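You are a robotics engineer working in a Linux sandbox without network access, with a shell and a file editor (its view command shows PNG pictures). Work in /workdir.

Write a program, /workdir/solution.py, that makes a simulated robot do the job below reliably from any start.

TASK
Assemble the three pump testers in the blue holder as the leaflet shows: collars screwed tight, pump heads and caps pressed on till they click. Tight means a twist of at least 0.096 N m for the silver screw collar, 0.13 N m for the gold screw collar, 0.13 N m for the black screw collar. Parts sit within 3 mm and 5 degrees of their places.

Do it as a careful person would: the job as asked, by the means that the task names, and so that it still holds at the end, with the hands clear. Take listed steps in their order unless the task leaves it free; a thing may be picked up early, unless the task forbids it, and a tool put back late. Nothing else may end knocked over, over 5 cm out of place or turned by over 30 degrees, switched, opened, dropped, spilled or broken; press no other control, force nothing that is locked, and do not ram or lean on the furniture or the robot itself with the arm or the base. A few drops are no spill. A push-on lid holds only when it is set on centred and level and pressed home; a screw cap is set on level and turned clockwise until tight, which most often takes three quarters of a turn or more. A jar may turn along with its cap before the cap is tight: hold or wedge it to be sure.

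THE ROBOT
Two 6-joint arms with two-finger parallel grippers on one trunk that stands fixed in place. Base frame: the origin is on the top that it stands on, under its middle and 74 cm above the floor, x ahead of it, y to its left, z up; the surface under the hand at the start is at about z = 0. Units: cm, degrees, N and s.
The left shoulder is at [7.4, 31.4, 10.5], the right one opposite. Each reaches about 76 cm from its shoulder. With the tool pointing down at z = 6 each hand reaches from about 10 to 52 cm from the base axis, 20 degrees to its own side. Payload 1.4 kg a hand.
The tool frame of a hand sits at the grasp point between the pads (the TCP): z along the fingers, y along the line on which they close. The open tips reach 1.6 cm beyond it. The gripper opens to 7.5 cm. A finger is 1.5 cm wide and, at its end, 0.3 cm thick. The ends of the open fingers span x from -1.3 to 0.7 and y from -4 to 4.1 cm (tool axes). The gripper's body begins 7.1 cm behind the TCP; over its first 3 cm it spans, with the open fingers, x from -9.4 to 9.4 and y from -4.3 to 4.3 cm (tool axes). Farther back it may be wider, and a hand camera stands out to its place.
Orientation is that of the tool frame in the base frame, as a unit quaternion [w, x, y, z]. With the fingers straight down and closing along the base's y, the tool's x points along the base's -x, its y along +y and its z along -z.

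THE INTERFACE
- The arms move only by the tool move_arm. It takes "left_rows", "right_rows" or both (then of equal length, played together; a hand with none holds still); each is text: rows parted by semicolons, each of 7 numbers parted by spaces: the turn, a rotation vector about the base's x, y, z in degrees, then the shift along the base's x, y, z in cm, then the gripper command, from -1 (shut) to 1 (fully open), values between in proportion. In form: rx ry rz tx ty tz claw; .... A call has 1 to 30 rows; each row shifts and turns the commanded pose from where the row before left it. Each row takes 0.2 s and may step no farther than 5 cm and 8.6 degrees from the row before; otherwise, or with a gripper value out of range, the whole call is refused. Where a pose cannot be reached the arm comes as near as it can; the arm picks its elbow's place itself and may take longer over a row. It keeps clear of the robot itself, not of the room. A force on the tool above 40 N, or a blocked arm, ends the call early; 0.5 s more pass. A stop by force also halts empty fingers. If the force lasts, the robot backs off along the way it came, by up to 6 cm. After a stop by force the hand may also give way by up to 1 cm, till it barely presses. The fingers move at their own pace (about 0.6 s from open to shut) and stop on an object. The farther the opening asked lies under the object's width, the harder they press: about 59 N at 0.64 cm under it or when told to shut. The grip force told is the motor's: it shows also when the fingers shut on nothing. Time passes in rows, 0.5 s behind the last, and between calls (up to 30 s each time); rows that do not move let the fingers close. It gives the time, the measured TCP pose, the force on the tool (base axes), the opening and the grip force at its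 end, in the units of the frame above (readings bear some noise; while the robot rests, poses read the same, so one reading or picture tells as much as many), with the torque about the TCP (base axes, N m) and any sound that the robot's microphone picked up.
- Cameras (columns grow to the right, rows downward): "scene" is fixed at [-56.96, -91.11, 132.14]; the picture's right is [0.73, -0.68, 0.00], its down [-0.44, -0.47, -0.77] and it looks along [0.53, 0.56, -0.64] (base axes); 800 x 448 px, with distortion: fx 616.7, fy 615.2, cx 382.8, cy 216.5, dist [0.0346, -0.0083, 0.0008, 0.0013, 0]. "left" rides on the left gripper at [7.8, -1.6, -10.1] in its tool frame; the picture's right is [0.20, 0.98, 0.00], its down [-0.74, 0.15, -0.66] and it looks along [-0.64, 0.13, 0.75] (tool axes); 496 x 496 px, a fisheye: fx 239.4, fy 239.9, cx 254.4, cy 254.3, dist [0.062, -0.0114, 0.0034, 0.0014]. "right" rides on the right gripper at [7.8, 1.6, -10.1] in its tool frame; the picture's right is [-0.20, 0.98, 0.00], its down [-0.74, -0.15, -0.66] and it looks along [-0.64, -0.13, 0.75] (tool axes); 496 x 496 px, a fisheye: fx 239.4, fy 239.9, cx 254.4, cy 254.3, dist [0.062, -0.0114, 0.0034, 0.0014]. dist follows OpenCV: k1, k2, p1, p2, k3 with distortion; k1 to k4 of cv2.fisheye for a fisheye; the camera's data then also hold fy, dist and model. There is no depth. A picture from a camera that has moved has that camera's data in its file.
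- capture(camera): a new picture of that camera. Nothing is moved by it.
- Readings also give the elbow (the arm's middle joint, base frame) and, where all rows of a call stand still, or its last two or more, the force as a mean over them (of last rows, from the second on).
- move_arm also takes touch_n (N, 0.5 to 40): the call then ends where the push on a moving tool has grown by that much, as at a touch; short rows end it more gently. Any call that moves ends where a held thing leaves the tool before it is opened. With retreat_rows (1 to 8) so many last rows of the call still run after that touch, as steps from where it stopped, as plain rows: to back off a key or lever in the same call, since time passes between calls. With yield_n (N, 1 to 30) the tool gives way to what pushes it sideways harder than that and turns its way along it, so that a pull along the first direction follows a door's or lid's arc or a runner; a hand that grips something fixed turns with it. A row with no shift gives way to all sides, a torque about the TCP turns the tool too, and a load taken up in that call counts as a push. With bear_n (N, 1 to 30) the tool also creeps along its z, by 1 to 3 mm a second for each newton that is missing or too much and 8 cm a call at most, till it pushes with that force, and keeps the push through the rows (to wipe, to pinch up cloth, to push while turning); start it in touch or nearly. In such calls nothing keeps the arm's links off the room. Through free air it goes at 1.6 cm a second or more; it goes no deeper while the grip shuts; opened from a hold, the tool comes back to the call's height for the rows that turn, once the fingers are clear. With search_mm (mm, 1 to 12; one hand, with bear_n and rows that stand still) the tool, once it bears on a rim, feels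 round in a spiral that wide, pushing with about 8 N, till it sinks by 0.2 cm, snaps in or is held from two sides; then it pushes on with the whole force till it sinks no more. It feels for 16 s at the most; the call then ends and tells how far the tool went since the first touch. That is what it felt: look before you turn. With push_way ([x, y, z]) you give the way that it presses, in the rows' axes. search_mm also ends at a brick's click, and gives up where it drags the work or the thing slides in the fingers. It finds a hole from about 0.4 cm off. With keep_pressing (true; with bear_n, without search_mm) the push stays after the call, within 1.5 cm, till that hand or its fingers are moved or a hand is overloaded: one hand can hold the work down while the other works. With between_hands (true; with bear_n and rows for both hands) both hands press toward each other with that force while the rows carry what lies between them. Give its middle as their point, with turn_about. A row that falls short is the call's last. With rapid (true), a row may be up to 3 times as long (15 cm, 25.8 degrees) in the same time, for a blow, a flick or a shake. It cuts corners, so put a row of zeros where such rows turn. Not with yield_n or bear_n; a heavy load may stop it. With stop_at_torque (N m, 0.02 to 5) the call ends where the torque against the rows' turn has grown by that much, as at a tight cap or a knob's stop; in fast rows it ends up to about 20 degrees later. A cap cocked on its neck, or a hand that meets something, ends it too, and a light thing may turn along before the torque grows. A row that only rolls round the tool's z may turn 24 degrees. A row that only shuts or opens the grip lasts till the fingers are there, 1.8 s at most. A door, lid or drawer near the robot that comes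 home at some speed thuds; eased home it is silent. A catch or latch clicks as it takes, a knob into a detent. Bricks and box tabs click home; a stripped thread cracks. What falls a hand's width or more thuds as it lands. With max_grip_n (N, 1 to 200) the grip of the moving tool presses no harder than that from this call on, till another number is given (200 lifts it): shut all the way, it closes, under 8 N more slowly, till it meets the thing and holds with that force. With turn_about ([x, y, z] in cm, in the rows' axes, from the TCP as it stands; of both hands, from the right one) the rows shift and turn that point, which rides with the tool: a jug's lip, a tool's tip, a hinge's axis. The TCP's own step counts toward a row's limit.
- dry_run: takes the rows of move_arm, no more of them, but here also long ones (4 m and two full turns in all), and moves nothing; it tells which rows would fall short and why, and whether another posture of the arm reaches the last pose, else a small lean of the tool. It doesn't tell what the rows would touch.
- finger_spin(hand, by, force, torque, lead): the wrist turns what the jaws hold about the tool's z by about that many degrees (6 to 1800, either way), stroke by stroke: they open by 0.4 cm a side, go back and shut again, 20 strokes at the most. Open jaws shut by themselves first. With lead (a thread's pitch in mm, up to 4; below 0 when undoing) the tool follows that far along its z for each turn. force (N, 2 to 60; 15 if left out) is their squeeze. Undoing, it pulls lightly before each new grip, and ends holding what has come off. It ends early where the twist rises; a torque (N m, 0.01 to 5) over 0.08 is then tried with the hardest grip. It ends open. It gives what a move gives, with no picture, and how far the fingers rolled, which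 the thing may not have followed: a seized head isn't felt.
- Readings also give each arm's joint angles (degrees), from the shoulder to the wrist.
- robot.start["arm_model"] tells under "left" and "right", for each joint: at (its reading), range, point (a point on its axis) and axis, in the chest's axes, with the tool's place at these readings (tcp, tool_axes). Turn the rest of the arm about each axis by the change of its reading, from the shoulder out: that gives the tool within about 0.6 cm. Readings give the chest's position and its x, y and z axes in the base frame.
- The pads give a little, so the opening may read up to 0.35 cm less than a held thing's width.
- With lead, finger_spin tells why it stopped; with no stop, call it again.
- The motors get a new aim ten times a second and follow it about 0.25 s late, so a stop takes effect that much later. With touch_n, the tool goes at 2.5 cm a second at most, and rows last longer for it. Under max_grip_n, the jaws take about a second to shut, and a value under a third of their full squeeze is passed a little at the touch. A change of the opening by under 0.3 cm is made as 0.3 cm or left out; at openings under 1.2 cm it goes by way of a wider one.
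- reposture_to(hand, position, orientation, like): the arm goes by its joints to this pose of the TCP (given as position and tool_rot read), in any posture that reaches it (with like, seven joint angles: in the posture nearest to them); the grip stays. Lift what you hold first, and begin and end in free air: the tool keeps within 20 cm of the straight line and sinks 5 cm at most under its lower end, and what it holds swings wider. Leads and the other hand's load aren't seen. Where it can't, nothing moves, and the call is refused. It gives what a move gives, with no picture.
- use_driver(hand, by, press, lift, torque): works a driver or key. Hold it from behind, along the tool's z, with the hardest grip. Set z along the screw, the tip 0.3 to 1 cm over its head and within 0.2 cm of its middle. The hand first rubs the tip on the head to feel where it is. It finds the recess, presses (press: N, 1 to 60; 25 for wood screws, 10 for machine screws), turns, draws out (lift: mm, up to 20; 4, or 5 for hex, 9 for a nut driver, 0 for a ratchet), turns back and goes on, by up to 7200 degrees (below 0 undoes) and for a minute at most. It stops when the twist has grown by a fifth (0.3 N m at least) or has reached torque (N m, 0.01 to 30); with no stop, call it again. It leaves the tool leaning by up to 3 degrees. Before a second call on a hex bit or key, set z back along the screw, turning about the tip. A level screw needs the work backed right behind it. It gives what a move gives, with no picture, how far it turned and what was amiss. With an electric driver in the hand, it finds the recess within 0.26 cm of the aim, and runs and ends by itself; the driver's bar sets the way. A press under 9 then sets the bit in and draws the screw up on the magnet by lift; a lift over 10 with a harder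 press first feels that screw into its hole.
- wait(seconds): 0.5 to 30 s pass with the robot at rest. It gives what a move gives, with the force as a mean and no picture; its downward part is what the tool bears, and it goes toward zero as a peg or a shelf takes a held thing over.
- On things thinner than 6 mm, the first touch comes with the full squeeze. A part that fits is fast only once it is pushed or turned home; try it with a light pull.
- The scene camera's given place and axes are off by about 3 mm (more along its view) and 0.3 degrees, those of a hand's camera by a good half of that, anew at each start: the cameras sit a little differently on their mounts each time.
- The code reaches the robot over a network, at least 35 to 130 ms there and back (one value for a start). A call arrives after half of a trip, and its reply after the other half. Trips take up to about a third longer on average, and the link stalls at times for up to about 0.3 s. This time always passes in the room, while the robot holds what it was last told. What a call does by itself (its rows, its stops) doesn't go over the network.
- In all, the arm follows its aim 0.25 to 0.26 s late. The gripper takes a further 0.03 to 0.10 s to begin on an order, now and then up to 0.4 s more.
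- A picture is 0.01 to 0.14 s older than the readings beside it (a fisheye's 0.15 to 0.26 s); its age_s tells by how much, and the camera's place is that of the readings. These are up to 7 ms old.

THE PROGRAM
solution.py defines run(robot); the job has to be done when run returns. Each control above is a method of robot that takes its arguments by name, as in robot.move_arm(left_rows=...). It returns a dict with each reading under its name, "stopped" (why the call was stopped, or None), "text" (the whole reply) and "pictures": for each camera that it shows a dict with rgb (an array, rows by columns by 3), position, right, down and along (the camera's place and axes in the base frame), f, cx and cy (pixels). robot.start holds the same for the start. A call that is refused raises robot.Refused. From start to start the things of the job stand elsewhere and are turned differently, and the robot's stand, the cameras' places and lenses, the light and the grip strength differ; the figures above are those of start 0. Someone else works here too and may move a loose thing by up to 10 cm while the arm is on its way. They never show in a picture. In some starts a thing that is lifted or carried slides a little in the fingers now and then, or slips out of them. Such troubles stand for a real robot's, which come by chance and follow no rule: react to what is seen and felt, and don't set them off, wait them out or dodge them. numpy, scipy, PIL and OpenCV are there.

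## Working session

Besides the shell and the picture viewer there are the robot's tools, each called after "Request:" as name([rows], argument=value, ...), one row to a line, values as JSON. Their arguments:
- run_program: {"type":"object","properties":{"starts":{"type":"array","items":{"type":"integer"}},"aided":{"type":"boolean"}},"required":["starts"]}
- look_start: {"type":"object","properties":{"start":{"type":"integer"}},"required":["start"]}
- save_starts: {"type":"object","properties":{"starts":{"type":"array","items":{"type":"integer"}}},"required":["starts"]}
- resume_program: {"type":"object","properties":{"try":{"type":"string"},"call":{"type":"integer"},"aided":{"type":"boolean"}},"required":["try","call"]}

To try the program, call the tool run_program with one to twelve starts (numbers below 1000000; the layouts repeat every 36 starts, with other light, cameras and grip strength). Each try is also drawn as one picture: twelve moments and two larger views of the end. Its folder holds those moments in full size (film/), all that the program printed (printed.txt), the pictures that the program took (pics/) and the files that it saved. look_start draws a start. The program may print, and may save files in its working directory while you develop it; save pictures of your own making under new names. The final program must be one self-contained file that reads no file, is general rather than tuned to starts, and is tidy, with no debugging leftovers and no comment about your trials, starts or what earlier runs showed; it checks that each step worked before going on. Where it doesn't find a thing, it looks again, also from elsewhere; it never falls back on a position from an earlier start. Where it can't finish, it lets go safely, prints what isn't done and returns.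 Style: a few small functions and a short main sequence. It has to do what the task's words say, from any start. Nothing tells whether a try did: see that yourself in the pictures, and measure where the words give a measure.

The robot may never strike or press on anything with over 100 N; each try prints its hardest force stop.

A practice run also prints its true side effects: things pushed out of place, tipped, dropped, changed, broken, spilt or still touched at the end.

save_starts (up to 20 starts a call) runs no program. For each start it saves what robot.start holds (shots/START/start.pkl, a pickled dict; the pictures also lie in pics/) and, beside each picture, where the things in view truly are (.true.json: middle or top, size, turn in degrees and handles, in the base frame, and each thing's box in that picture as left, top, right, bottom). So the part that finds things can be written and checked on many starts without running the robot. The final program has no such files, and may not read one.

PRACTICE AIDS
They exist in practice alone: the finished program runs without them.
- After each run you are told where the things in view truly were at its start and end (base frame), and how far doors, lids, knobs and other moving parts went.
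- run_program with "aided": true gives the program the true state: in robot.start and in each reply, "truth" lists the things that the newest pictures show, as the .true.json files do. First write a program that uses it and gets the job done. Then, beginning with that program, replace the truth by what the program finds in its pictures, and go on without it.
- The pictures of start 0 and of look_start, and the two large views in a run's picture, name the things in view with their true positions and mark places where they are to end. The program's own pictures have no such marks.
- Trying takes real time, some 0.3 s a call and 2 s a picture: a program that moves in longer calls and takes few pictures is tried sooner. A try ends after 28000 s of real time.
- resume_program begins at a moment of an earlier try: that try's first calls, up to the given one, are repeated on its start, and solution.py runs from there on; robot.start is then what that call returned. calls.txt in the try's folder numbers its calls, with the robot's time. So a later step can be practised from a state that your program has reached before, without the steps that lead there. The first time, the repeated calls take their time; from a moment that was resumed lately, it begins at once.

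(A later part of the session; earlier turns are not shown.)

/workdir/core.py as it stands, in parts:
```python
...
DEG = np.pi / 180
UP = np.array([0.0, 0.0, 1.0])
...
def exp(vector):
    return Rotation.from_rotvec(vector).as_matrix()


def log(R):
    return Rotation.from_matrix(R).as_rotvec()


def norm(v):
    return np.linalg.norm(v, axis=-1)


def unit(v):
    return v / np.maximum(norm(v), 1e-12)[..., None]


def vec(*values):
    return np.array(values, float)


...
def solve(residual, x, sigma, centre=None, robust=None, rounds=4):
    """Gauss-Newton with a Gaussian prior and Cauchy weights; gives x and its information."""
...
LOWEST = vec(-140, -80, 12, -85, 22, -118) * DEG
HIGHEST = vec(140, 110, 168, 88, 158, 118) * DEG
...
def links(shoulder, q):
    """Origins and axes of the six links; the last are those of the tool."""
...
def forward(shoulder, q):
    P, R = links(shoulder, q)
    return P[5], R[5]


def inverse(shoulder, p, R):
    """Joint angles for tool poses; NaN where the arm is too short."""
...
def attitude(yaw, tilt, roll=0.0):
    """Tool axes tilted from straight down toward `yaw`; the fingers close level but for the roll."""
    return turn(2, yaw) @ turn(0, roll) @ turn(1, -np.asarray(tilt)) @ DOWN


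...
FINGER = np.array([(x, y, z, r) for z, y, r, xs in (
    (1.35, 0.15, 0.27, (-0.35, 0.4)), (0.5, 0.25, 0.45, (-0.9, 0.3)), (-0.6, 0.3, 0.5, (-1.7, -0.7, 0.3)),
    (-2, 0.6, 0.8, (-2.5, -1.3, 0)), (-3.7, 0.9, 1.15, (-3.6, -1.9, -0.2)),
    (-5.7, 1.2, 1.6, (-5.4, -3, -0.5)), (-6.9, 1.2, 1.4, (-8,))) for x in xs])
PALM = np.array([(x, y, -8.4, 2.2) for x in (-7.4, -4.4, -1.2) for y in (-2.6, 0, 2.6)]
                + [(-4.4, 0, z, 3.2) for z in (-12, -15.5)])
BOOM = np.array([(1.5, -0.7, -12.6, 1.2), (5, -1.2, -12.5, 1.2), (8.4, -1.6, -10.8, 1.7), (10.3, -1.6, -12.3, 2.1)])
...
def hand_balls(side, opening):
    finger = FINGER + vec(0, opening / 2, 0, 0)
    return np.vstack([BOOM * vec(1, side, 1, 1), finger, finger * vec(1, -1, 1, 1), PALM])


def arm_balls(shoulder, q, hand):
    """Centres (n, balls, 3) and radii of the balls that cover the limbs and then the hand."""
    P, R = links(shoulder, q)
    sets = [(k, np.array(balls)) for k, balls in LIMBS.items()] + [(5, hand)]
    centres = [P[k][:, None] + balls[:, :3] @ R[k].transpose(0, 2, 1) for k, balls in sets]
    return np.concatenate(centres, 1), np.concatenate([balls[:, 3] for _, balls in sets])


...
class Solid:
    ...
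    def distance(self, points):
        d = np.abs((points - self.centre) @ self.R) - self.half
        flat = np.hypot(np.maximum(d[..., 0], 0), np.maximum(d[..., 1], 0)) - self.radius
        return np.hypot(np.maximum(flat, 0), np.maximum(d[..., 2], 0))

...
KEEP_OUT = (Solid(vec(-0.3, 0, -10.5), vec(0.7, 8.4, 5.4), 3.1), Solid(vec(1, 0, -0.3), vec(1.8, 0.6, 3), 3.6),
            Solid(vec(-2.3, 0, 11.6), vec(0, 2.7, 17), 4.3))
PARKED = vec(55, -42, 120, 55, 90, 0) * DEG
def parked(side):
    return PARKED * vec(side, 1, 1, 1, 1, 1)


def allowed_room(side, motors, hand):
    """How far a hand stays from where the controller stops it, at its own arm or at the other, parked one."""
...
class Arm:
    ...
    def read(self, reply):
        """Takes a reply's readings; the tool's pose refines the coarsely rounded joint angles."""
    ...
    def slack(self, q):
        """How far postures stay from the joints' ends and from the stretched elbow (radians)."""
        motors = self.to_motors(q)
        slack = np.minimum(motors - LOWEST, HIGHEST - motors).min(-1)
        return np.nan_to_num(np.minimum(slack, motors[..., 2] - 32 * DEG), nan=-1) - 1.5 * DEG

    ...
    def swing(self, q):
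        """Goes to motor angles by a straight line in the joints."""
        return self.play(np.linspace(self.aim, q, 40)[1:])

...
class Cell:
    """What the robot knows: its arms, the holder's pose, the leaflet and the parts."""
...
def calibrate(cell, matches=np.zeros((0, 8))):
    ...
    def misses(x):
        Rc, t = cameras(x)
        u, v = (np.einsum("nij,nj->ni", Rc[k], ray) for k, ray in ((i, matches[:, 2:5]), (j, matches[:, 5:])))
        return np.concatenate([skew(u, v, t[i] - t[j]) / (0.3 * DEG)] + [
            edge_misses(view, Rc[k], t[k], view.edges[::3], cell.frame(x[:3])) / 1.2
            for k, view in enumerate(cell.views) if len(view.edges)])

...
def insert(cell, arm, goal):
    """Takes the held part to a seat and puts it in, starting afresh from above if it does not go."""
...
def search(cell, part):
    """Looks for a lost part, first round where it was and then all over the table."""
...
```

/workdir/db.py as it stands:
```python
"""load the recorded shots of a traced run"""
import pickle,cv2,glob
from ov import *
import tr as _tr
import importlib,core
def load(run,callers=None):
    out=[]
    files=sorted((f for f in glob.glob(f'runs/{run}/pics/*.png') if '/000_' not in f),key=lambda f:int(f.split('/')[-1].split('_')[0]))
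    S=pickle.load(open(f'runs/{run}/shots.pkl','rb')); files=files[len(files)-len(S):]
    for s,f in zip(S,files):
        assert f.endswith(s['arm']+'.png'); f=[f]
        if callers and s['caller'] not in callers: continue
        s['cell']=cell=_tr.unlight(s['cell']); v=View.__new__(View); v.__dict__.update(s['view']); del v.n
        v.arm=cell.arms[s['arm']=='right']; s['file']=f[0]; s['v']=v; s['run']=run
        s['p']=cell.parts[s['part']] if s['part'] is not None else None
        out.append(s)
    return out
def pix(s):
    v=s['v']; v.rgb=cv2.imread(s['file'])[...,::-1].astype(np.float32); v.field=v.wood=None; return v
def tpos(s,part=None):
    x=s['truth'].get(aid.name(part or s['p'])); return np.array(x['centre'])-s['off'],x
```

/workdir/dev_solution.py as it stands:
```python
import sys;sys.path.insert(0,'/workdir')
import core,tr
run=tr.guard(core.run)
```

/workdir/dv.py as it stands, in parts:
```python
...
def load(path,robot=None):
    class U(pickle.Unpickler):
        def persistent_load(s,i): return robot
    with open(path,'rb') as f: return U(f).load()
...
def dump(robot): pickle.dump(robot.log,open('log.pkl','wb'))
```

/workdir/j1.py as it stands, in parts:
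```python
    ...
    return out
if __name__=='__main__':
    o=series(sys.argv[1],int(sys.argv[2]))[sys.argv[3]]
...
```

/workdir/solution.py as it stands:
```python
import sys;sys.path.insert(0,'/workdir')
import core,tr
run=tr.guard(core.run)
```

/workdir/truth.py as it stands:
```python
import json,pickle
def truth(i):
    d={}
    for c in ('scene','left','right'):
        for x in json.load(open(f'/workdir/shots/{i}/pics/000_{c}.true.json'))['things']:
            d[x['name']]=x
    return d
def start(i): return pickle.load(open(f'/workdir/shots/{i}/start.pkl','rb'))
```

```bash
cd /workdir; cat runs/026_start8/solution.py | head -50; ls runs/026_start8; cat p3.py p5.py | head -70; grep -h -m3 -i "dry\|short" runs/003_start0/printed.txt | cut -c1-500
```

```text
import sys;sys.path.insert(0,'/workdir')
from core import *
import pickle
def run(robot):
    cell=Cell(robot); A=cell.arms; out=[]
    for arm in A: arm.opening=3; arm.swing(arm.aim - vec(0, 28, 0, 0, 0, 0) * DEG)
    for arm in A: arm.swing(parked(arm))
    rng=np.random.default_rng(1); arm=A[0]; hand=hand_balls(1,3); N=60000
    r,b,z,yaw,tilt=rng.uniform((5.5,-1.9,0.8,-2,-0.7),(15,1.9,9,2,1.0),(N,5)).T
    p=np.c_[r*np.cos(b),r*np.sin(b),z]+vec(6,30,0); R=attitude(b+yaw,tilt); q=inverse(arm.nominal,p,R)
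    ok=(arm.slack(q)>0); p,R,q=p[ok],R[ok],q[ok]
    c=clearance(arm.nominal,q,hand,[]); ok=(c>-1)&(c<3.5); p,R,q,c=p[ok],R[ok],q[ok],c[ok]; print(len(p))
    for k in range(min(len(p),700)):
        P,RR=forward(arm.nominal,np.array([arm.aim,(arm.aim+q[k])/2,q[k]-vec(0,0.2,0,0,0,0),q[k]]))
        steps=np.c_[log(RR[1:]@RR[:-1].transpose(0,2,1))/DEG,np.diff(P,axis=0)]
        t=robot.dry_run(left_rows=';'.join(' '.join('%.4f'%v for v in (*s,-0.2)) for s in steps))['text']
        out.append((q[k],c[k],t))
    pickle.dump(out,open('exp.pkl','wb'))
calls.txt
exp.pkl
film
film.png
pics
printed.txt
solution.py
import db,sys,glob,pickle
from db import *
from core import *
import aid
np.set_printoptions(precision=2,suppress=True,linewidth=200)
rows=[]
st=np.linspace(-4,4,33)*DEG
for run in sys.argv[1:]:
    for s in db.load(run,['gauge']):
        cell,part,v=s['cell'],s['p'],db.pix(s); arm=v.arm
        if part.kind=='pump': continue
        Th,x=db.tpos(s)
        if x['tilt']>5: continue
        goal=part.seated(cell); seen=as_seen(cell,v,goal); shift=seen.p-goal.p
        R=arm.pose()[1]; L=np.array([unit(np.cross(UP,R[:,1])),R[:,1],UP]); 
        own={p.kind:p for p in cell.parts if p.tester is part.tester}
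        if part.kind=='bottle': continue
        Tt=db.tpos(s,own['pump' if part.kind=='collar' else 'collar'])[0]; Tt[2]=goal.middle[2]
        err=L@((Th-Tt)-(part.middle-seen.middle))
        pivot=vec(*seen.p[:2],HOLDER_TOP+shift[2])
        turns=np.cross(UP,grid(st,st)@L[:2])
        sc={}
        for k,p in own.items():
            if p.done:
                q=p.placed(shift,np.eye(3))
                sc[k]=edge_fit(q,v,np.c_[np.cross(turns,q.middle-pivot),turns],cell.furniture()+cell.part_solids([p])).reshape(33,33)
        slope=(L[0]@(v.t-part.p))/(v.t-part.p)[2]
        rows.append(dict(kind=part.kind,name=str(part),run=run,err=err,sc=sc,h=goal.p[2]+goal.ledge()[1]-HOLDER_TOP,slope=slope,arm=arm.name))
pickle.dump(rows,open(f'p3_{sys.argv[1]}.pkl','wb'))
import pickle,sys
from core import *
np.set_printoptions(precision=2,suppress=True,linewidth=200)
class A(Arm):
    def __init__(s,name): s.name=name; s.side=SIDE[name]; s.nominal=vec(6,30*s.side,10.5); s.clicked=False
for run in sys.argv[1:]:
    L=pickle.load(open(f'runs/{run}/log.pkl','rb'))
    st=pickle.load(open(f'shots/{run.split("start")[1]}/start.pkl','rb')) if 0 else None
    for name in SIDE:
        a=A(name); pose=None; X=[];Y=[];S=[]; worst=[]
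        for c in L:
            if c['name']=='capture': continue
            rows=c['args'].get(name+'_rows')
            a.read(c['r'])
            if pose is None:
                if rows is None: pose=forward(a.nominal,a.motors); continue
                pose=forward(a.nominal,a.motors); rows=None   # unknown offset at first
            if rows:
                p,R=pose; rr=np.array([r.split() for r in rows.split(';')],float)
                for r in rr: p=p+r[3:6]; R=exp(r[:3]*DEG)@R
                pose=p,R
                still=not rr[-2:,:6].any()
            else: still=c['name']=='wait'
            pm,Rm=forward(a.nominal,a.motors)
            if c['r']['stopped'] and name in c['r']['stopped'] or name+' hand out of reach' in c['r']['text']:
                print(run,name,c['n'],c['r']['stopped'],'prev dev',worst[-1],'largest before',np.max(worst,0)); break
            worst.append((round(norm(pose[0]-pm),2),round(norm(log(pose[1]@Rm.T))/DEG,1)))
            aim=inverse(a.nominal,*pose)
            J=jacobian(a.motors); tau=J[:3].T@a.force/100+J[3:].T@a.moment
            if np.isfinite(aim).all() and abs(a.motors-parked(a.side)).max()>0.15: X.append(-tau/STIFFNESS/DEG); Y.append((aim-a.motors)/DEG); S.append(still)
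        X,Y,S=np.array(X),np.array(Y),np.array(S)
        if S.sum()>10: print(run,name,len(X),'slope',np.array([np.polyfit(X[:,j],Y[:,j],1)[0] for j in range(6)]),'mean',(Y-X)[S].mean(0),'sd still',(Y-X)[S].std(0),'sd all',(Y-X).std(0),'raw',Y.std(0),'max dev',np.max(worst,0))
right hand out of reach, approached as far as the arm can: row 3 (row 3: joint 4 at its end (1 is at the shoulder); short by 2.8 cm and 0.0 degrees)
left hand would fall short: row 1 (row 1: joint 4 at its end (1 is at the shoulder); short by 15.1 cm and 0.0 degrees; no clear posture reaches the last pose from here)
```

```bash
cd /workdir; python3 -c "
import pickle,re,collections
L=pickle.load(open('runs/026_start8/exp.pkl','rb'))
C=collections.Counter(re.sub(r'\d+\.\d+','#',t) for q,c,t in L)
for t,n in C.most_common(14): print(n,repr(t)[:700])
"; head -5 runs/026_start8/calls.txt | cut -c1-200; tail -3 runs/026_start8/calls.txt | cut -c1-200; cat m1.py
```

```text
290 'every row is in reach'
151 "left hand would fall short: row 2, 3 (row 2: the arm would meet the robot's body; short by # cm and # degrees; no clear posture reaches the last pose from here)"
60 "left hand would fall short: row 2, 3 (row 2: the arm would meet the robot's body; short by # cm and # degrees; no clear posture reaches the last pose from here; it does with the tool turned by [-#, #, #] degrees about the base axes)"
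34 "left hand would fall short: row 2, 3 (row 2: the arm would meet the robot's body; short by # cm and # degrees; no clear posture reaches the last pose from here; it does with the tool turned by [#, #, #] degrees about the base axes)"
32 "left hand would fall short: row 2, 3 (row 2: the arm would meet the robot's body; short by # cm and # degrees; no clear posture reaches the last pose from here; it does with the tool turned by [-#, #, -#] degrees about the base axes)"
26 "left hand would fall short: row 3 (row 3: the arm would meet the robot's body; short by # cm and # degrees; no clear posture reaches the last pose from here)"
13 "left hand would fall short: row 2, 3 (row 2: the arm would meet the robot's body; short by # cm and # degrees; another posture of the arm reaches the last pose)"
13 "left hand would fall short: row 2, 3 (row 2: the arm would meet the robot's body; short by # cm and # degrees; no clear posture reaches the last pose from here; it does with the tool turned by [-#, -#, -#] degrees about the base axes)"
12 "left hand would fall short: row 3 (row 3: the arm would meet the robot's body; short by # cm and # degrees; no clear posture reaches the last pose from here; it does with the tool turned by [-#, #, -#] degrees about the base axes)"
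12 "left hand would fall short: row 2, 3 (row 2: the arm would meet the robot's body; short by # cm and # degrees; no clear posture reaches the last pose from here; it does with the tool turned by [#, #, -#] degrees about the base axes)"
10 "left hand would fall short: row 1, 2, 3 (row 1: the arm would meet the robot's body; short by # cm and # degrees; no clear posture reaches the last pose from here)"
10 "left hand would fall short: row 2, 3 (row 2: the arm would meet the robot's body; short by # cm and # degrees; no clear posture reaches the last pose from here; it does with the tool turned by [-#, -#, #] degrees about the base axes)"
9 "left hand would fall short: row 3 (row 3: the arm would meet the robot's body; short by # cm and # degrees; no clear posture reaches the last pose from here; it does with the tool turned by [#, #, #] degrees about the base axes)"
7 "left hand would fall short: row 3 (row 3: the arm would meet the robot's body; short by # cm and # degrees; no clear posture reaches the last pose from here; it does with the tool turned by [-#, #, #] degrees about the base axes)"
1 1.6 s move_arm
2 3.4 s move_arm
3 6.0 s move_arm
4 8.5 s move_arm
5 9.9 s dry_run
702 84.0 s dry_run
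703 84.1 s dry_run
704 84.2 s dry_run
import sys,time
from core import *
import core,aid,dv,os
from fake import Fake
from truth import truth
np.set_printoptions(precision=1,suppress=True,linewidth=200)
for i in map(int,sys.argv[1:]):
    r=Fake(i); cell=Cell(r); T=truth(i); T.update(dv.load(f'cells/{i}.pkl')[1] if os.path.exists(f'cells/{i}.pkl') else {}); h=aid.true_holder(T); cell.holder=vec(h[0],h[1],0); aid.fill(cell,T); cell.unknown_height=0
    if any(p.p is None for p in cell.parts): print(i,'missing',[str(p) for p in cell.parts if p.p is None]); cell.parts=[p for p in cell.parts if p.p is not None]
    out=[] if cell.leaflet is not None else ['no leaflet']; t=time.time()
    for n in range(30):
        left=[p for p in cell.parts if not p.done]
        if not left: break
        try:
            early=hemmed_in(cell) if not any(p.done for p in cell.parts) else None
            part,m=early or choose(cell,[p for p in left if p.kind==left[0].kind])
        except Trouble as e: out.append(f'FAIL {e} {left[0].middle}'); left[0].done=True; continue
        if m.goal.on_table or m.score<0.5: out.append(f'{part}{" E" if early else ""} {m.arm.name} {m.score:.2f} at {part.middle}'+(f' -> {m.goal.middle}' if m.goal.on_table else ''))
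        part.go(m.goal); part.done=not m.goal.on_table
    print(i,f'{time.time()-t:.0f}s',*out,sep='\n    ',flush=True)
```

```bash
cd /workdir; cat > solution.py <<'EOF'
import sys;sys.path.insert(0,'/workdir')
from core import *
import pickle,time
def run(robot):
    cell=Cell(robot); A=cell.arms; out=[]
    seed=int(abs(robot.start['left_position'][0]*1000+robot.start['right_position'][1]*77))
    for arm in A: arm.opening=3; arm.swing(arm.aim - vec(0, 28, 0, 0, 0, 0) * DEG)
    for arm in A: arm.swing(parked(arm.side))
    rng=np.random.default_rng(seed); t0=time.time()
    while len(out)<1300 and time.time()-t0<900:
        arm=A[rng.integers(2)]; s=arm.side; opening=rng.choice([0.5,2.7,2.7,4,4.7,6.2]); hand=hand_balls(s,opening); N=400
        where=rng.choice(3,p=[0.6,0.3,0.1]); c=[vec(6,30*s,0),vec(6,-30*s,0),vec(0,0,0)][where]
        r,b,z,yaw,tilt,roll=rng.uniform((4,-1.9,0.8,-np.pi,-0.1,-0.25),(16,1.9,10,np.pi,1.6,0.25),(N,6)).T
        tilt=np.where(rng.uniform(size=N)<0.6,tilt*0.6,tilt)*rng.choice([1,1,-1],N)
        p=np.c_[r*np.cos(b),r*np.sin(b),z]+c; R=attitude(yaw,tilt,roll)
        d=unit(np.c_[np.cos(b),np.sin(b),0*b]*rng.uniform(0,1.5,(N,1))+rng.normal(0,0.35,(N,3))+UP*rng.uniform(0,1.2,(N,1)))
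        q=inverse(arm.nominal,p,R); q0=inverse(arm.nominal,p+7*d,R)
        ok=np.flatnonzero((arm.slack(q)>0)&(arm.slack(q0)>0))
        if not len(ok): continue
        a,a0=allowed_room(s,q[ok],hand),allowed_room(s,q0[ok],hand)
        low=arm_balls(arm.nominal,q[ok],hand); low=(low[0][...,2]-low[1]).min(1)
        good=ok[(a<(-1 if where<2 else 30))&(a0>2)&(low>-1)]
        for k in good[:3]:
            up=q0[k]-vec(0,0.35,0.1,0,0,0); up=np.clip(up,LOWEST+0.05,HIGHEST-0.05)
            way=np.vstack([np.linspace(arm.aim,up,7),(up+q0[k])/2,q0[k]])
            P,RR=forward(arm.nominal,way)
            P=np.vstack([P,p[k]+d[k]*np.linspace(7,0,21)[1:,None]]); RR=np.concatenate([RR,[R[k]]*20])
            steps=np.c_[log(RR[1:]@RR[:-1].transpose(0,2,1))/DEG,np.diff(P,axis=0)]
            try: t=robot.dry_run(**{arm.name+'_rows':';'.join(' '.join('%.4f'%v for v in (*x,2*opening/7.5-1)) for x in steps)})['text']
            except robot.Refused as e: t='REFUSED '+str(e)
            out.append(dict(side=s,where=where,opening=opening,P=P,R=RR,text=t,other=A[s>0].motors))
    pickle.dump(out,open('exp.pkl','wb')); print(len(out),time.time()-t0)
EOF
```

```text
(no output)
```

Request:
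run_program(starts=[8,19,26], aided=true)

```text
start 8: the program ran to its end; ended at 153 s after 1304 calls; force stops 0; side effects: none; picture: runs/034_start8/film.png
truly, at the start (base frame, cm): serum tester bottle middle [23.7, -30.2, 4.1], turned 106.0 degrees; short dip tube pump middle [38.0, 23.0, 8.5], turned -90.0 degrees; foundation tester bottle middle [24.4, -15.4, 4.6], turned 154.0 degrees; medium dip tube pump middle [38.0, 35.0, 8.0], turned -90.0 degrees; cleanser tester bottle middle [16.4, -46.8, 5.3], turned 94.0 degrees; long dip tube pump middle [38.0, 29.0, 7.3], turned -90.0 degrees; silver screw collar middle [19.0, -36.6, 0.9], turned 144.0 degrees; silver pump head middle [13.8, 33.4, 0.8], turned 65.0 degrees; silver rimmed cap middle [21.6, 14.8, 1.4], turned -132.0 degrees; gold screw collar middle [40.0, -10.9, 0.9], turned 102.0 degrees; gold pump head middle [13.1, 21.5, 0.8], turned 108.0 degrees; gold rimmed cap middle [14.9, 0.9, 1.6], turned -13.0 degrees; black screw collar middle [15.9, -11.7, 0.9], turned -18.0 degrees; black pump head middle [23.4, 32.3, 0.8], turned -111.0 degrees; black rimmed cap middle [31.9, -39.1, 1.8], turned 144.0 degrees; tester leaflet middle [54.1, -23.4, 13.3], turned -90.0 degrees
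truly, at the end (base frame, cm): serum tester bottle middle [23.7, -30.2, 4.1], turned 106.0 degrees; short dip tube pump middle [38.0, 23.0, 8.5], turned -90.0 degrees; foundation tester bottle middle [24.4, -15.4, 4.6], turned 154.0 degrees; medium dip tube pump middle [38.0, 35.0, 8.0], turned -90.0 degrees; cleanser tester bottle middle [16.4, -46.8, 5.3], turned 94.0 degrees; long dip tube pump middle [38.0, 29.0, 7.3], turned -90.0 degrees; silver screw collar middle [19.0, -36.6, 0.9], turned 144.0 degrees; silver pump head middle [13.8, 33.4, 0.8], turned 65.0 degrees; silver rimmed cap middle [21.6, 14.8, 1.4], turned -132.0 degrees; gold screw collar middle [40.0, -10.9, 0.9], turned 102.0 degrees; gold pump head middle [13.1, 21.5, 0.8], turned 108.0 degrees; gold rimmed cap middle [14.9, 0.9, 1.6], turned -13.0 degrees; black screw collar middle [15.9, -11.7, 0.9], turned -18.0 degrees; black pump head middle [23.4, 32.3, 0.8], turned -111.0 degrees; black rimmed cap middle [31.9, -39.1, 1.8], turned 144.0 degrees; tester leaflet middle [54.1, -23.4, 13.3], turned -90.0 degrees
1300 288.33796215057373

start 19: the program ran to its end; ended at 154 s after 1304 calls; force stops 0; side effects: none; picture: runs/034_start19/film.png
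truly, at the start (base frame, cm): serum tester bottle middle [21.0, -18.0, 4.1], turned -156.0 degrees; short dip tube pump middle [38.0, 38.0, 8.5], turned -90.0 degrees; foundation tester bottle middle [33.9, -39.7, 4.6], turned 45.0 degrees; medium dip tube pump middle [38.0, 50.0, 8.0], turned -90.0 degrees; cleanser tester bottle middle [31.0, -15.8, 5.3], turned -156.0 degrees; long dip tube pump middle [38.0, 44.0, 7.3], turned -90.0 degrees; silver screw collar middle [10.7, -9.3, 0.9], turned -125.0 degrees; silver pump head middle [29.2, 32.5, 0.8], turned 1.0 degrees; silver rimmed cap middle [16.9, 9.5, 1.4], turned 87.0 degrees; gold screw collar middle [27.9, -22.4, 0.9], turned 170.0 degrees; gold pump head middle [22.6, 34.9, 0.8], turned 28.0 degrees; gold rimmed cap middle [15.0, 16.7, 1.6], turned -100.0 degrees; black screw collar middle [13.9, 0.2, 0.9], turned 141.0 degrees; black pump head middle [19.5, 24.1, 0.8], turned 162.0 degrees; black rimmed cap middle [34.2, -28.4, 1.8], turned 40.0 degrees; tester leaflet middle [53.4, -10.0, 13.3], turned -90.0 degrees
truly, at the end (base frame, cm): serum tester bottle middle [21.0, -18.0, 4.1], turned -156.0 degrees; foundation tester bottle middle [33.9, -39.7, 4.6], turned 45.0 degrees; medium dip tube pump middle [38.0, 50.0, 8.0], turned -90.0 degrees; cleanser tester bottle middle [31.0, -15.8, 5.3], turned -156.0 degrees; long dip tube pump middle [38.0, 44.0, 7.3], turned -90.0 degrees; silver pump head middle [29.2, 32.5, 0.8], turned 1.0 degrees; silver rimmed cap middle [16.9, 9.5, 1.4], turned 87.0 degrees; gold screw collar middle [27.9, -22.4, 0.9], turned 170.0 degrees; gold pump head middle [22.6, 34.9, 0.8], turned 28.0 degrees; gold rimmed cap middle [15.0, 16.7, 1.6], turned -100.0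 degrees; black pump head middle [19.5, 24.1, 0.8], turned 162.0 degrees; black rimmed cap middle [34.2, -28.4, 1.8], turned 40.0 degrees; carton leaflet middle [50.6, 36.0, 13.3], turned 90.0 degrees
1300 290.2500994205475

start 26: the program ran to its end; ended at 187 s after 1306 calls; force stops 0; side effects: none; picture: runs/034_start26/film.png
truly, at the start (base frame, cm): serum tester bottle middle [23.3, -3.5, 4.1], turned -11.0 degrees; short dip tube pump middle [38.0, 43.0, 8.5], turned -90.0 degrees; foundation tester bottle middle [12.6, -8.6, 4.6], turned 76.0 degrees; medium dip tube pump middle [38.0, 55.0, 8.0], turned -90.0 degrees; cleanser tester bottle middle [36.5, -4.7, 5.3], turned -144.0 degrees; long dip tube pump middle [38.0, 49.0, 7.3], turned -90.0 degrees; silver screw collar middle [34.7, -15.7, 0.9], turned -122.0 degrees; silver pump head middle [11.4, 23.7, 0.8], turned 169.0 degrees; silver rimmed cap middle [19.5, 30.7, 1.4], turned -161.0 degrees; gold screw collar middle [15.7, 11.4, 0.9], turned 78.0 degrees; gold pump head middle [15.3, 46.4, 0.8], turned 96.0 degrees; gold rimmed cap middle [20.3, 20.6, 1.6], turned 40.0 degrees; black screw collar middle [17.7, -18.1, 0.9], turned -41.0 degrees; black pump head middle [23.0, 40.8, 0.8], turned -46.0 degrees; black rimmed cap middle [27.8, -20.2, 1.8], turned 173.0 degrees; tester leaflet middle [51.7, -2.8, 13.3], turned -90.0 degrees
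truly, at the end (base frame, cm): serum tester bottle middle [23.3, -3.5, 4.1], turned -11.0 degrees; short dip tube pump middle [38.0, 43.0, 8.5], turned -90.0 degrees; medium dip tube pump middle [38.0, 55.0, 8.0], turned -90.0 degrees; cleanser tester bottle middle [36.5, -4.7, 5.3], turned -144.0 degrees; long dip tube pump middle [38.0, 49.0, 7.3], turned -90.0 degrees; silver screw collar middle [34.7, -15.7, 0.9], turned -122.0 degrees; silver pump head middle [11.4, 23.7, 0.8], turned 169.0 degrees; silver rimmed cap middle [19.5, 30.7, 1.4], turned -161.0 degrees; gold screw collar middle [15.7, 11.4, 0.9], turned 78.0 degrees; gold pump head middle [15.3, 46.4, 0.8], turned 96.0 degrees; gold rimmed cap middle [20.3, 20.6, 1.6], turned 40.0 degrees; black pump head middle [23.0, 40.8, 0.8], turned -46.0 degrees; black rimmed cap middle [27.8, -20.2, 1.8], turned 173.0 degrees; carton leaflet middle [50.9, 41.0, 13.3], turned 90.0 degrees
1302 309.9488432407379
```

```bash
cd /workdir; cp dev_solution.py solution.py; cat > s1.py <<'EOF'
import pickle,re,collections,glob
from core import *
np.set_printoptions(precision=2,suppress=True,linewidth=200)
L=sum([pickle.load(open(f,'rb')) for f in glob.glob('runs/034_*/exp.pkl')],[])
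C=collections.Counter(); B=[]; FREE=[]
for e in L:
    m=re.search(r"\(row (\d+): ([^;]*); short by ([\d.]+) cm and ([\d.]+) deg",e['text'])
    nom=vec(6,30*e['side'],10.5)
    if not m:
        C[e['text'][:30],e['where']]+=1
        if 'every' in e['text']: FREE.append((e['side'],e['where'],e['opening'],inverse(nom,e['P'][-1],e['R'][-1])))
        continue
    k=int(m[1]); C[m[2][:40],e['where'],k>8]+=1
    if 'body' in m[2] and k>8:
        P,R=e['P'],e['R']; step=norm(P[k]-P[k-1]); s=float(m[3])
        p=P[k]+unit(P[k-1]-P[k])*s
        B.append((e['side'],e['where'],e['opening'],inverse(nom,p,R[k]),s,k,p,R[k],unit(P[k]-P[k-1])))
for k,n in C.most_common(): print(n,k)
print(collections.Counter(b[4] for b in B))
for w in range(3):
    r=np.array([allowed_room(b[0],b[3][None],hand_balls(b[0],b[2]))[0] for b in B if b[1]==w]); print(w,len(r),np.percentile(r,[1,5,25,50,75,95,99]) if len(r) else '')
    r=np.array([allowed_room(b[0],b[3][None],hand_balls(b[0],b[2]))[0] for b in FREE if b[1]==w]); print(' free',len(r),np.percentile(r,[1,5,25,50,75,95,99]) if len(r) else '')
pickle.dump((B,FREE),open('s1.pkl','wb'))
EOF
python3 s1.py
```

```text
2153 ("the arm would meet the robot's body", 0, True)
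329 ('the arm would meet the other arm', 1, True)
321 ('every row is in reach', 1)
283 ("the arm would meet the robot's body", 1, True)
229 ('every row is in reach', 2)
162 ('the arm would meet the other arm', 1, False)
150 ('every row is in reach', 0)
124 ("the arm would meet the robot's body", 2, True)
59 ("the arm would meet the robot's body", 2, False)
50 ("the arm would meet the robot's body", 1, False)
24 ("the arm would meet the robot's body", 0, False)
12 ('the arm would meet the other arm', 2, False)
2 ("the arm can't take that pose from this p", 0, False)
2 ('joint 4 at its end (1 is at the shoulder', 0, False)
2 ('the arm would meet the other arm', 2, True)
Counter({0.5: 746, 0.4: 731, 0.6: 622, 0.3: 385, 0.7: 76})
0 2153 [-1.63 -1.36 -0.71 -0.26  0.15  0.73  1.17]
 free 150 [-2.1  -2.03 -1.58 -1.27 -1.14 -1.04 -1.01]
1 283 [-2.2  -1.86 -1.16 -0.63 -0.04  0.71  1.44]
 free 321 [-2.2  -2.2  -2.07 -1.6  -1.37 -1.07 -1.01]
2 124 [ 2.27  3.7   5.09  7.51  9.68 11.88 13.57]
 free 229 [ 0.14  2.14  5.29  7.69 10.17 12.98 15.12]
```

```bash
cd /workdir; python3 - <<'EOF'
import re
s=open('s1.py').read()
s=s.replace("if 'body' in m[2] and k>8:","if 'meet' in m[2] and k>8:").replace("unit(P[k]-P[k-1])))","unit(P[k]-P[k-1]),'other' in m[2]))")
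open('s1.py','w').write(s)
EOF
python3 s1.py >/dev/null; cat > s2.py <<'EOF'
import pickle,collections
from core import *
np.set_printoptions(precision=2,suppress=True,linewidth=200)
B,FREE=pickle.load(open('s1.pkl','rb'))
rows=[]
for side,where,op,q,s,k,p,R,d,other in B:
    hand=hand_balls(side,op); c=p-vec(6,30*side,10.5)+hand[:,:3]@R.T; D=[]
    for pts,post_ in (c,q),(c+vec(0,60*side,0),parked(-side)):
        P,RR=links(np.zeros(3),post_)
        for solid,x in zip(KEEP_OUT,(pts,pts@RR[0],(pts-P[1])@RR[1])): D.append(solid.distance(x)-hand[:,3])
    D=np.array(D); j,i=np.unravel_index(D.argmin(),D.shape)
    grp='boom' if i<4 else 'palm' if i>=4+2*len(FINGER) else 'finger%.1f'%FINGER[(i-4)%len(FINGER),2]
    rows.append((where,other,j,grp,D.min(),op))
G=collections.defaultdict(list)
for w,o,j,g,d,op in rows: G[w,o,j,g].append(d)
for k in sorted(G):
    if len(G[k])>7: print(k,len(G[k]),np.percentile(G[k],[5,25,50,75,95]))
EOF
python3 s2.py
```

```text
(0, False, np.int64(0), 'finger-0.6') 33 [-0.5  -0.5  -0.26  0.08  1.14]
(0, False, np.int64(0), 'finger-2.0') 73 [-0.8  -0.39  0.03  0.38  1.  ]
(0, False, np.int64(0), 'finger-3.7') 73 [-1.15 -0.71 -0.37  0.03  0.76]
(0, False, np.int64(0), 'finger-5.7') 39 [-1.41 -0.87 -0.09  0.47  1.25]
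(0, False, np.int64(0), 'finger-6.9') 17 [-0.4   0.02  0.47  0.76  1.36]
(0, False, np.int64(0), 'finger0.5') 41 [-0.45 -0.38 -0.07  0.28  0.9 ]
(0, False, np.int64(0), 'finger1.4') 74 [-0.27 -0.    0.42  0.62  0.92]
(0, False, np.int64(0), 'palm') 17 [-1.   -0.43 -0.09  0.35  1.17]
(0, False, np.int64(1), 'boom') 81 [-1.24 -0.63 -0.28  0.18  0.49]
(0, False, np.int64(1), 'finger-2.0') 18 [-0.8  -0.4   0.01  0.23  1.13]
(0, False, np.int64(1), 'finger-3.7') 182 [-1.15 -0.9  -0.42  0.    0.75]
(0, False, np.int64(1), 'finger-5.7') 515 [-1.49 -0.84 -0.43 -0.03  0.6 ]
(0, False, np.int64(1), 'finger-6.9') 17 [-0.98 -0.58 -0.12  0.09  0.38]
(0, False, np.int64(1), 'palm') 336 [-0.8  -0.43 -0.15  0.2   0.82]
(0, False, np.int64(2), 'boom') 528 [-1.53 -0.8  -0.2   0.21  0.64]
(0, False, np.int64(2), 'finger-5.7') 57 [-1.46 -1.16 -0.75 -0.52 -0.05]
(0, False, np.int64(2), 'palm') 27 [-2.01 -1.54 -1.14 -0.85 -0.45]
(1, False, np.int64(3), 'boom') 19 [-0.89 -0.63 -0.33 -0.06  0.16]
(1, False, np.int64(3), 'finger-2.0') 13 [-0.33 -0.13  0.07  0.23  0.52]
(1, False, np.int64(3), 'finger-3.7') 13 [-1.01 -0.64 -0.15  0.26  0.98]
(1, False, np.int64(3), 'finger0.5') 14 [-0.45 -0.38 -0.07  0.12  0.29]
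(1, False, np.int64(3), 'finger1.4') 9 [-0.1   0.07  0.14  0.5   0.65]
(1, False, np.int64(5), 'finger-5.7') 35 [-1.6  -1.56 -1.13 -0.68 -0.2 ]
(1, False, np.int64(5), 'finger-6.9') 66 [-1.4  -1.2  -0.67 -0.09  0.73]
(1, False, np.int64(5), 'palm') 94 [-2.2  -1.59 -0.9  -0.4   0.85]
(1, True, np.int64(5), 'finger-2.0') 8 [-0.8  -0.8  -0.76 -0.73 -0.57]
(1, True, np.int64(5), 'finger-3.7') 21 [-1.15 -1.07 -0.98 -0.83 -0.45]
(1, True, np.int64(5), 'finger-5.7') 69 [-1.6  -1.6  -1.33 -1.01 -0.02]
(1, True, np.int64(5), 'finger-6.9') 17 [-1.4  -1.4  -1.4  -1.01 -0.17]
(1, True, np.int64(5), 'finger0.5') 16 [-0.45 -0.45 -0.45 -0.45  0.34]
(1, True, np.int64(5), 'finger1.4') 9 [-0.17  0.01  0.23  0.42  0.99]
(1, True, np.int64(5), 'palm') 167 [-2.2  -1.75 -0.74  0.08  1.85]
(2, False, np.int64(0), 'boom') 12 [3.62 5.52 6.54 7.61 9.82]
(2, False, np.int64(0), 'finger-3.7') 8 [ 5.3   7.44  8.28  9.45 11.49]
(2, False, np.int64(0), 'finger-5.7') 10 [ 5.2   7.94  9.94 10.77 11.16]
(2, False, np.int64(0), 'finger1.4') 9 [3.97 4.55 6.05 8.1  9.85]
(2, False, np.int64(1), 'boom') 13 [2.53 3.73 4.96 5.05 5.96]
(2, False, np.int64(2), 'boom') 11 [ 3.99  4.54  4.87  9.78 11.08]
(2, False, np.int64(5), 'palm') 33 [ 4.01  6.78  7.57  8.57 13.36]
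```

```bash
cd /workdir; cat > s3.py <<'EOF'
import pickle,collections,sys,time
from core import *
np.set_printoptions(precision=2,suppress=True,linewidth=200)
B,FREE=pickle.load(open('s1.pkl','rb'))
side=np.array([b[0] for b in B]+[f[0] for f in FREE]); where=np.array([b[1] for b in B]+[f[1] for f in FREE]); op=np.array([b[2] for b in B]+[f[2] for f in FREE]); q=np.array([b[3] for b in B]+[f[3] for f in FREE])
ok=np.isfinite(q).all(1); free=(np.arange(len(q))>=len(B))[ok]; side,where,op,q=side[ok],where[ok],op[ok],q[ok]; N=len(q)
P,R=links(np.zeros(3),q); Po,Ro=links(np.zeros(3),PARKED*np.c_[-side,np.ones((N,5))]); Po=Po-np.c_[0*side,60*side,0*side]
I=np.broadcast_to(np.eye(3),(N,3,3)); Z=np.zeros((N,3))
# frames: (origin, axes) per instance; kind
FR=[(Z,I,0),(Z,R[0],1),(P[1],R[1],2),(Po[0],I,0),(Po[0],Ro[0],1),(Po[1],Ro[1],2),(Po[2],Ro[2],3),(-np.c_[6+0*side,30*side,10.5+0*side],I,4)]
def ballpos(b,k,sg,idx=slice(None)):
    """k: 0 finger, 1 palm (mirrored pairs), 2 boom"""
    y=np.where(k==0,(b[...,1]+b[...,4]*op[idx]/2)*sg,np.where(k==1,b[...,1]*sg,b[...,1]*side[idx]))
    loc=np.stack(np.broadcast_arrays(b[...,0],y,b[...,2]),-1)
    return P[5][idx]+np.einsum('nij,nj->ni',R[5][idx],loc)
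def sd(x,s):
    d=np.abs(x-s[...,:3])-s[...,3:6]
    f=np.hypot(np.maximum(d[...,0],0),np.maximum(d[...,1],0))+np.minimum(np.maximum(d[...,0],d[...,1]),0)-s[...,6]
    return np.hypot(np.maximum(f,0),np.maximum(d[...,2],0))+np.minimum(np.maximum(f,d[...,2]),0)-s[...,7]
def evaluate(H,HK,S,SK):
    inst=[(i,sg) for i in range(len(H)) for sg in ((1,-1) if HK[i]<2 else (1,))]
    C=np.stack([ballpos(H[i],HK[i],sg) for i,sg in inst],1); r=np.array([H[i,3] for i,_ in inst])
    best=np.full(N,99.); A=np.zeros((N,4),int); inst=np.array(inst)
    for f,(o,M,k) in enumerate(FR):
        sel=np.flatnonzero(where==0) if f<0 else slice(None)
        x=(C-o[:,None])@M
        for j in np.flatnonzero(SK==k):
            d=sd(x,S[j])-r; a=d.argmin(1); d=d[np.arange(N),a]; m=d<best
            best[m]=d[m]; A[m]=np.c_[inst[a],np.full(N,f),np.full(N,j)][m]
    return best,A
FO=np.array([f[0] for f in FR]); FM=np.array([f[1] for f in FR])
def pair(h,s,A,HK):
    c=ballpos(h,HK[A[:,0]],A[:,1]); n=np.arange(N)
    return sd(np.einsum('ni,nij->nj',c-FO[A[:,2],n],FM[A[:,2],n]),s)-h[:,3]
def loss(d): r=np.where(free,np.minimum(d,0),d); return np.log1p((r/0.25)**2).sum()
def run(H,HK,S,SK,hand,rounds,fixed=()):
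    lam=3; d,A=evaluate(H,HK,S,SK)
    for it in range(rounds):
        h,s=H[A[:,0]],S[A[:,3]]; J=np.zeros((N,H.size+S.size)); n=np.arange(N)
        if hand:
            for k in range(5):
                if k not in fixed: J[n,A[:,0]*5+k]=(pair(h+np.eye(5)[k]*1e-3,s,A,HK)-d)*1e3*(0.2 if k==4 else 1)
        for k in range(8): J[n,H.size+A[:,3]*8+k]=(pair(h,s+np.eye(8)[k]*1e-3,A,HK)-d)*1e3
        w=1/(1+(d/0.4)**2)*(~free|(d<0))
        for _ in range(4):
            x=-np.linalg.solve((J.T*w)@J+lam*np.eye(J.shape[1]),J.T@(w*d))
            H2=H+x[:H.size].reshape(H.shape)*vec(1,1,1,1,0.2); S2=S+x[H.size:].reshape(S.shape); S2[:,3:7]=np.maximum(S2[:,3:7],0)
            d2,A2=evaluate(H2,HK,S2,SK)
            if loss(d2)<loss(d): H,S,d,A=H2,S2,d2,A2; lam=max(lam/2,0.2); break
            lam*=4
        else: break
    return H,S,d,A
def report(d):
    for w in range(3): print('  ',w,np.percentile(d[~free&(where==w)],[1,5,25,50,75,95,99]),'free',np.percentile(d[free&(where==w)],[1,5,25]))
    print('  loss',loss(d),flush=True)
if __name__=='__main__':
    H=np.r_[np.c_[FINGER,np.ones(len(FINGER))],np.c_[PALM[PALM[:,1]>=0],np.zeros(8)],np.c_[BOOM,np.zeros(4)]]; HK=np.r_[[0]*len(FINGER),[1]*8,[2]*4]
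    S=np.array([(0,0,-10,3,9,0.3,0.1,1),(0,0,-7.5,0.1,0.1,2,2.5,1),(0,0,-8,1,5,1.5,1.5,1),
       (1,0,-0.3,1.5,0.6,2,2.6,1),(0,0,-3,0.1,0.1,1,2.5,1),(2,0,0,.1,2,.1,0.1,3),
       (-2.3,0,11.6,0.1,2.7,16,3.3,1),(0,0,0,.1,2,.1,.1,3.3),(0,0,26.4,.1,2,.1,.1,3.5),(0,0,13,.1,1,13,.1,3),
       (12,0,6,12,1,.1,.1,3),(0,0,2,.1,1,2,.1,3),
       (0,0,5,.1,.1,5,4,1),(-3,0,20,.1,.1,10,3,1)],float); SK=np.array([0,0,0,1,1,1,2,2,2,2,3,3,4,4])
    H,S,d,A=run(H,HK,S,SK,0,25); report(d); print(np.c_[SK,S,np.bincount(A[~free,3],minlength=len(S))])
    H,S,d,A=run(H,HK,S,SK,1,50); report(d); print(np.c_[SK,S,np.bincount(A[~free,3],minlength=len(S))]); print(np.c_[HK,H,np.bincount(A[~free,0],minlength=len(H))])
    pickle.dump((H,HK,S,SK),open('s3.pkl','wb'))
EOF
time python3 s3.py
```

```text
   0 [-1.34 -0.95 -0.33 -0.03  0.27  0.85  1.18] free [-1.52 -1.33 -0.81]
   1 [-1.31 -0.86 -0.15  0.2   0.68  2.26  4.16] free [-1.4  -1.01 -0.11]
   2 [-1.75 -1.23 -0.28  0.25  1.01  3.49  4.22] free [-0.45 -0.12  1.22]
  loss 4077.6865041932015
[[  0.     0.05   0.35  -7.18   1.2    8.24   1.08   5.21  -1.37 291.  ]
 [  0.    -0.03   0.    -7.5    0.07   0.1    2.     2.47   0.97   0.  ]
 [  0.    -0.09   0.    -5.42   0.53   7.53   3.71   5.72  -2.65 569.  ]
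 [  1.     2.16  -0.02   1.18   2.66   0.     3.67   5.02  -3.33 861.  ]
 [  1.     0.     0.    -3.     0.1    0.1    1.     2.5    1.     0.  ]
 [  1.     0.18  -0.     0.2    0.     0.     0.12   0.96   4.71 635.  ]
 [  2.    -1.65   0.09  11.54   1.88   3.79  16.04   2.86  -2.73  74.  ]
 [  2.     0.86   0.05   0.86   0.96   2.49   0.82   0.1    1.21  18.  ]
 [  2.     0.     0.    26.4    0.1    2.     0.1    0.1    3.5    1.  ]
 [  2.    -0.32   0.28  13.     0.13   1.34  13.     0.     2.4  295.  ]
 [  3.    12.     0.     6.    12.     1.     0.1    0.1    3.     0.  ]
 [  3.     0.     0.     2.     0.1    1.     2.     0.1    3.     0.  ]
 [  4.     0.38  -0.36   5.58   0.63   1.07   5.95   5.58  -3.24  72.  ]
 [  4.    -1.61  -0.33  20.42   1.89   3.06   9.58   0.5   -1.72  75.  ]]
   0 [-0.77 -0.49 -0.16 -0.02  0.12  0.45  0.72] free [-1.01 -0.68 -0.28]
   1 [-0.66 -0.45 -0.08  0.05  0.29  2.11  4.33] free [-0.65 -0.4  -0.01]
   2 [-1.45 -0.97 -0.13  0.12  0.8   3.12  3.96] free [-0.7  -0.27  1.27]
  loss 2138.8571420768703
[[   0.      0.33    0.37   -7.      1.63    9.07    0.52    6.3    -1.32  594.  ]
 [   0.     -0.17   -0.     -7.5     0.      0.1     2.      2.33    0.83    2.  ]
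 [   0.      0.02   -0.02   -5.48    0.6     7.77    3.25    5.91   -3.05  440.  ]
 [   1.      2.16    0.11    0.3     2.66    0.38    3.45    5.09   -3.48  352.  ]
 [   1.      0.      0.     -3.      0.1     0.1     1.      2.5     1.      0.  ]
 [   1.      0.87    0.02   -0.27    0.      0.      0.52    0.1     5.31 1072.  ]
 [   2.     -1.19    0.05   11.54    2.04    3.51   16.04    2.45   -3.14    2.  ]
 [   2.      0.88   -0.02    0.85    0.98    2.52    0.83    0.13    1.23    0.  ]
 [   2.     -0.01   -0.06   26.36    0.11    2.06    0.14    0.16    3.57    2.  ]
 [   2.      0.18   -0.     13.      0.43    1.13   13.      0.01    2.41  287.  ]
 [   3.     12.      0.      6.     12.      1.      0.1     0.1     3.      0.  ]
 [   3.      0.      0.      2.      0.1     1.      2.      0.1     3.      0.  ]
 [   4.      0.2    -0.33    5.45    0.86    1.      5.88    5.69   -3.33   72.  ]
 [   4.     -1.31   -0.13   20.55    1.92    3.36    9.45    0.41   -1.95   68.  ]]
[[  0.    -0.5   -0.1    1.41   0.9    0.86 131.  ]
 [  0.     0.69   0.02   1.37   0.91   0.84 234.  ]
 [  0.    -1.24  -0.02   0.6    0.89   0.86  69.  ]
 [  0.     0.42   0.63   0.53   0.94   0.7  171.  ]
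 [  0.    -2.13  -0.17  -0.46   0.89   0.9   38.  ]
 [  0.    -0.66  -0.05  -0.54   0.91   0.93  50.  ]
 [  0.     0.41   0.18  -0.28   0.9    0.82  72.  ]
 [  0.    -2.81   0.78  -1.29   0.95   0.71 111.  ]
 [  0.    -1.3    0.14  -1.87   0.67   0.91   3.  ]
 [  0.     0.07   0.31  -1.68   0.91   0.78  55.  ]
 [  0.    -4.11   0.9   -2.98   1.09   0.64  47.  ]
 [  0.    -1.94   0.6   -3.64   0.73   0.85   5.  ]
 [  0.     0.14   2.23  -2.99   1.08   0.16 271.  ]
 [  0.    -6.21   0.89  -5.47   1.46   0.7   28.  ]
 [  0.    -2.95   0.75  -5.74   0.83   0.86   0.  ]
 [  0.    -0.06   1.38  -5.38   1.33   0.54  26.  ]
 [  0.    -8.08   0.78  -6.     1.45   0.81  47.  ]
 [  1.    -7.26   0.    -8.29   2.    -0.     4.  ]
 [  1.    -8.22   3.21  -6.81   1.71  -0.   250.  ]
 [  1.    -4.4    0.    -8.4    2.2    0.     0.  ]
 [  1.    -4.02   2.69  -7.28   2.12  -0.   130.  ]
 [  1.    -1.2    0.    -8.4    2.2    0.     0.  ]
 [  1.    -0.46   2.8   -6.55   1.92  -0.   555.  ]
 [  1.    -4.52   0.05 -11.98   3.18   0.     6.  ]
 [  1.    -4.84   0.03 -15.47   3.08  -0.    13.  ]
 [  2.     1.49  -0.83 -12.58   1.06  -0.     1.  ]
 [  2.     5.45  -0.96 -12.45   1.31  -0.    18.  ]
 [  2.     8.85  -2.18  -9.88   1.25  -0.   359.  ]
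 [  2.    10.58  -2.16 -13.33   1.27  -0.   197.  ]]
real	0m22.581s
user	0m34.351s
sys	0m0.345s
```

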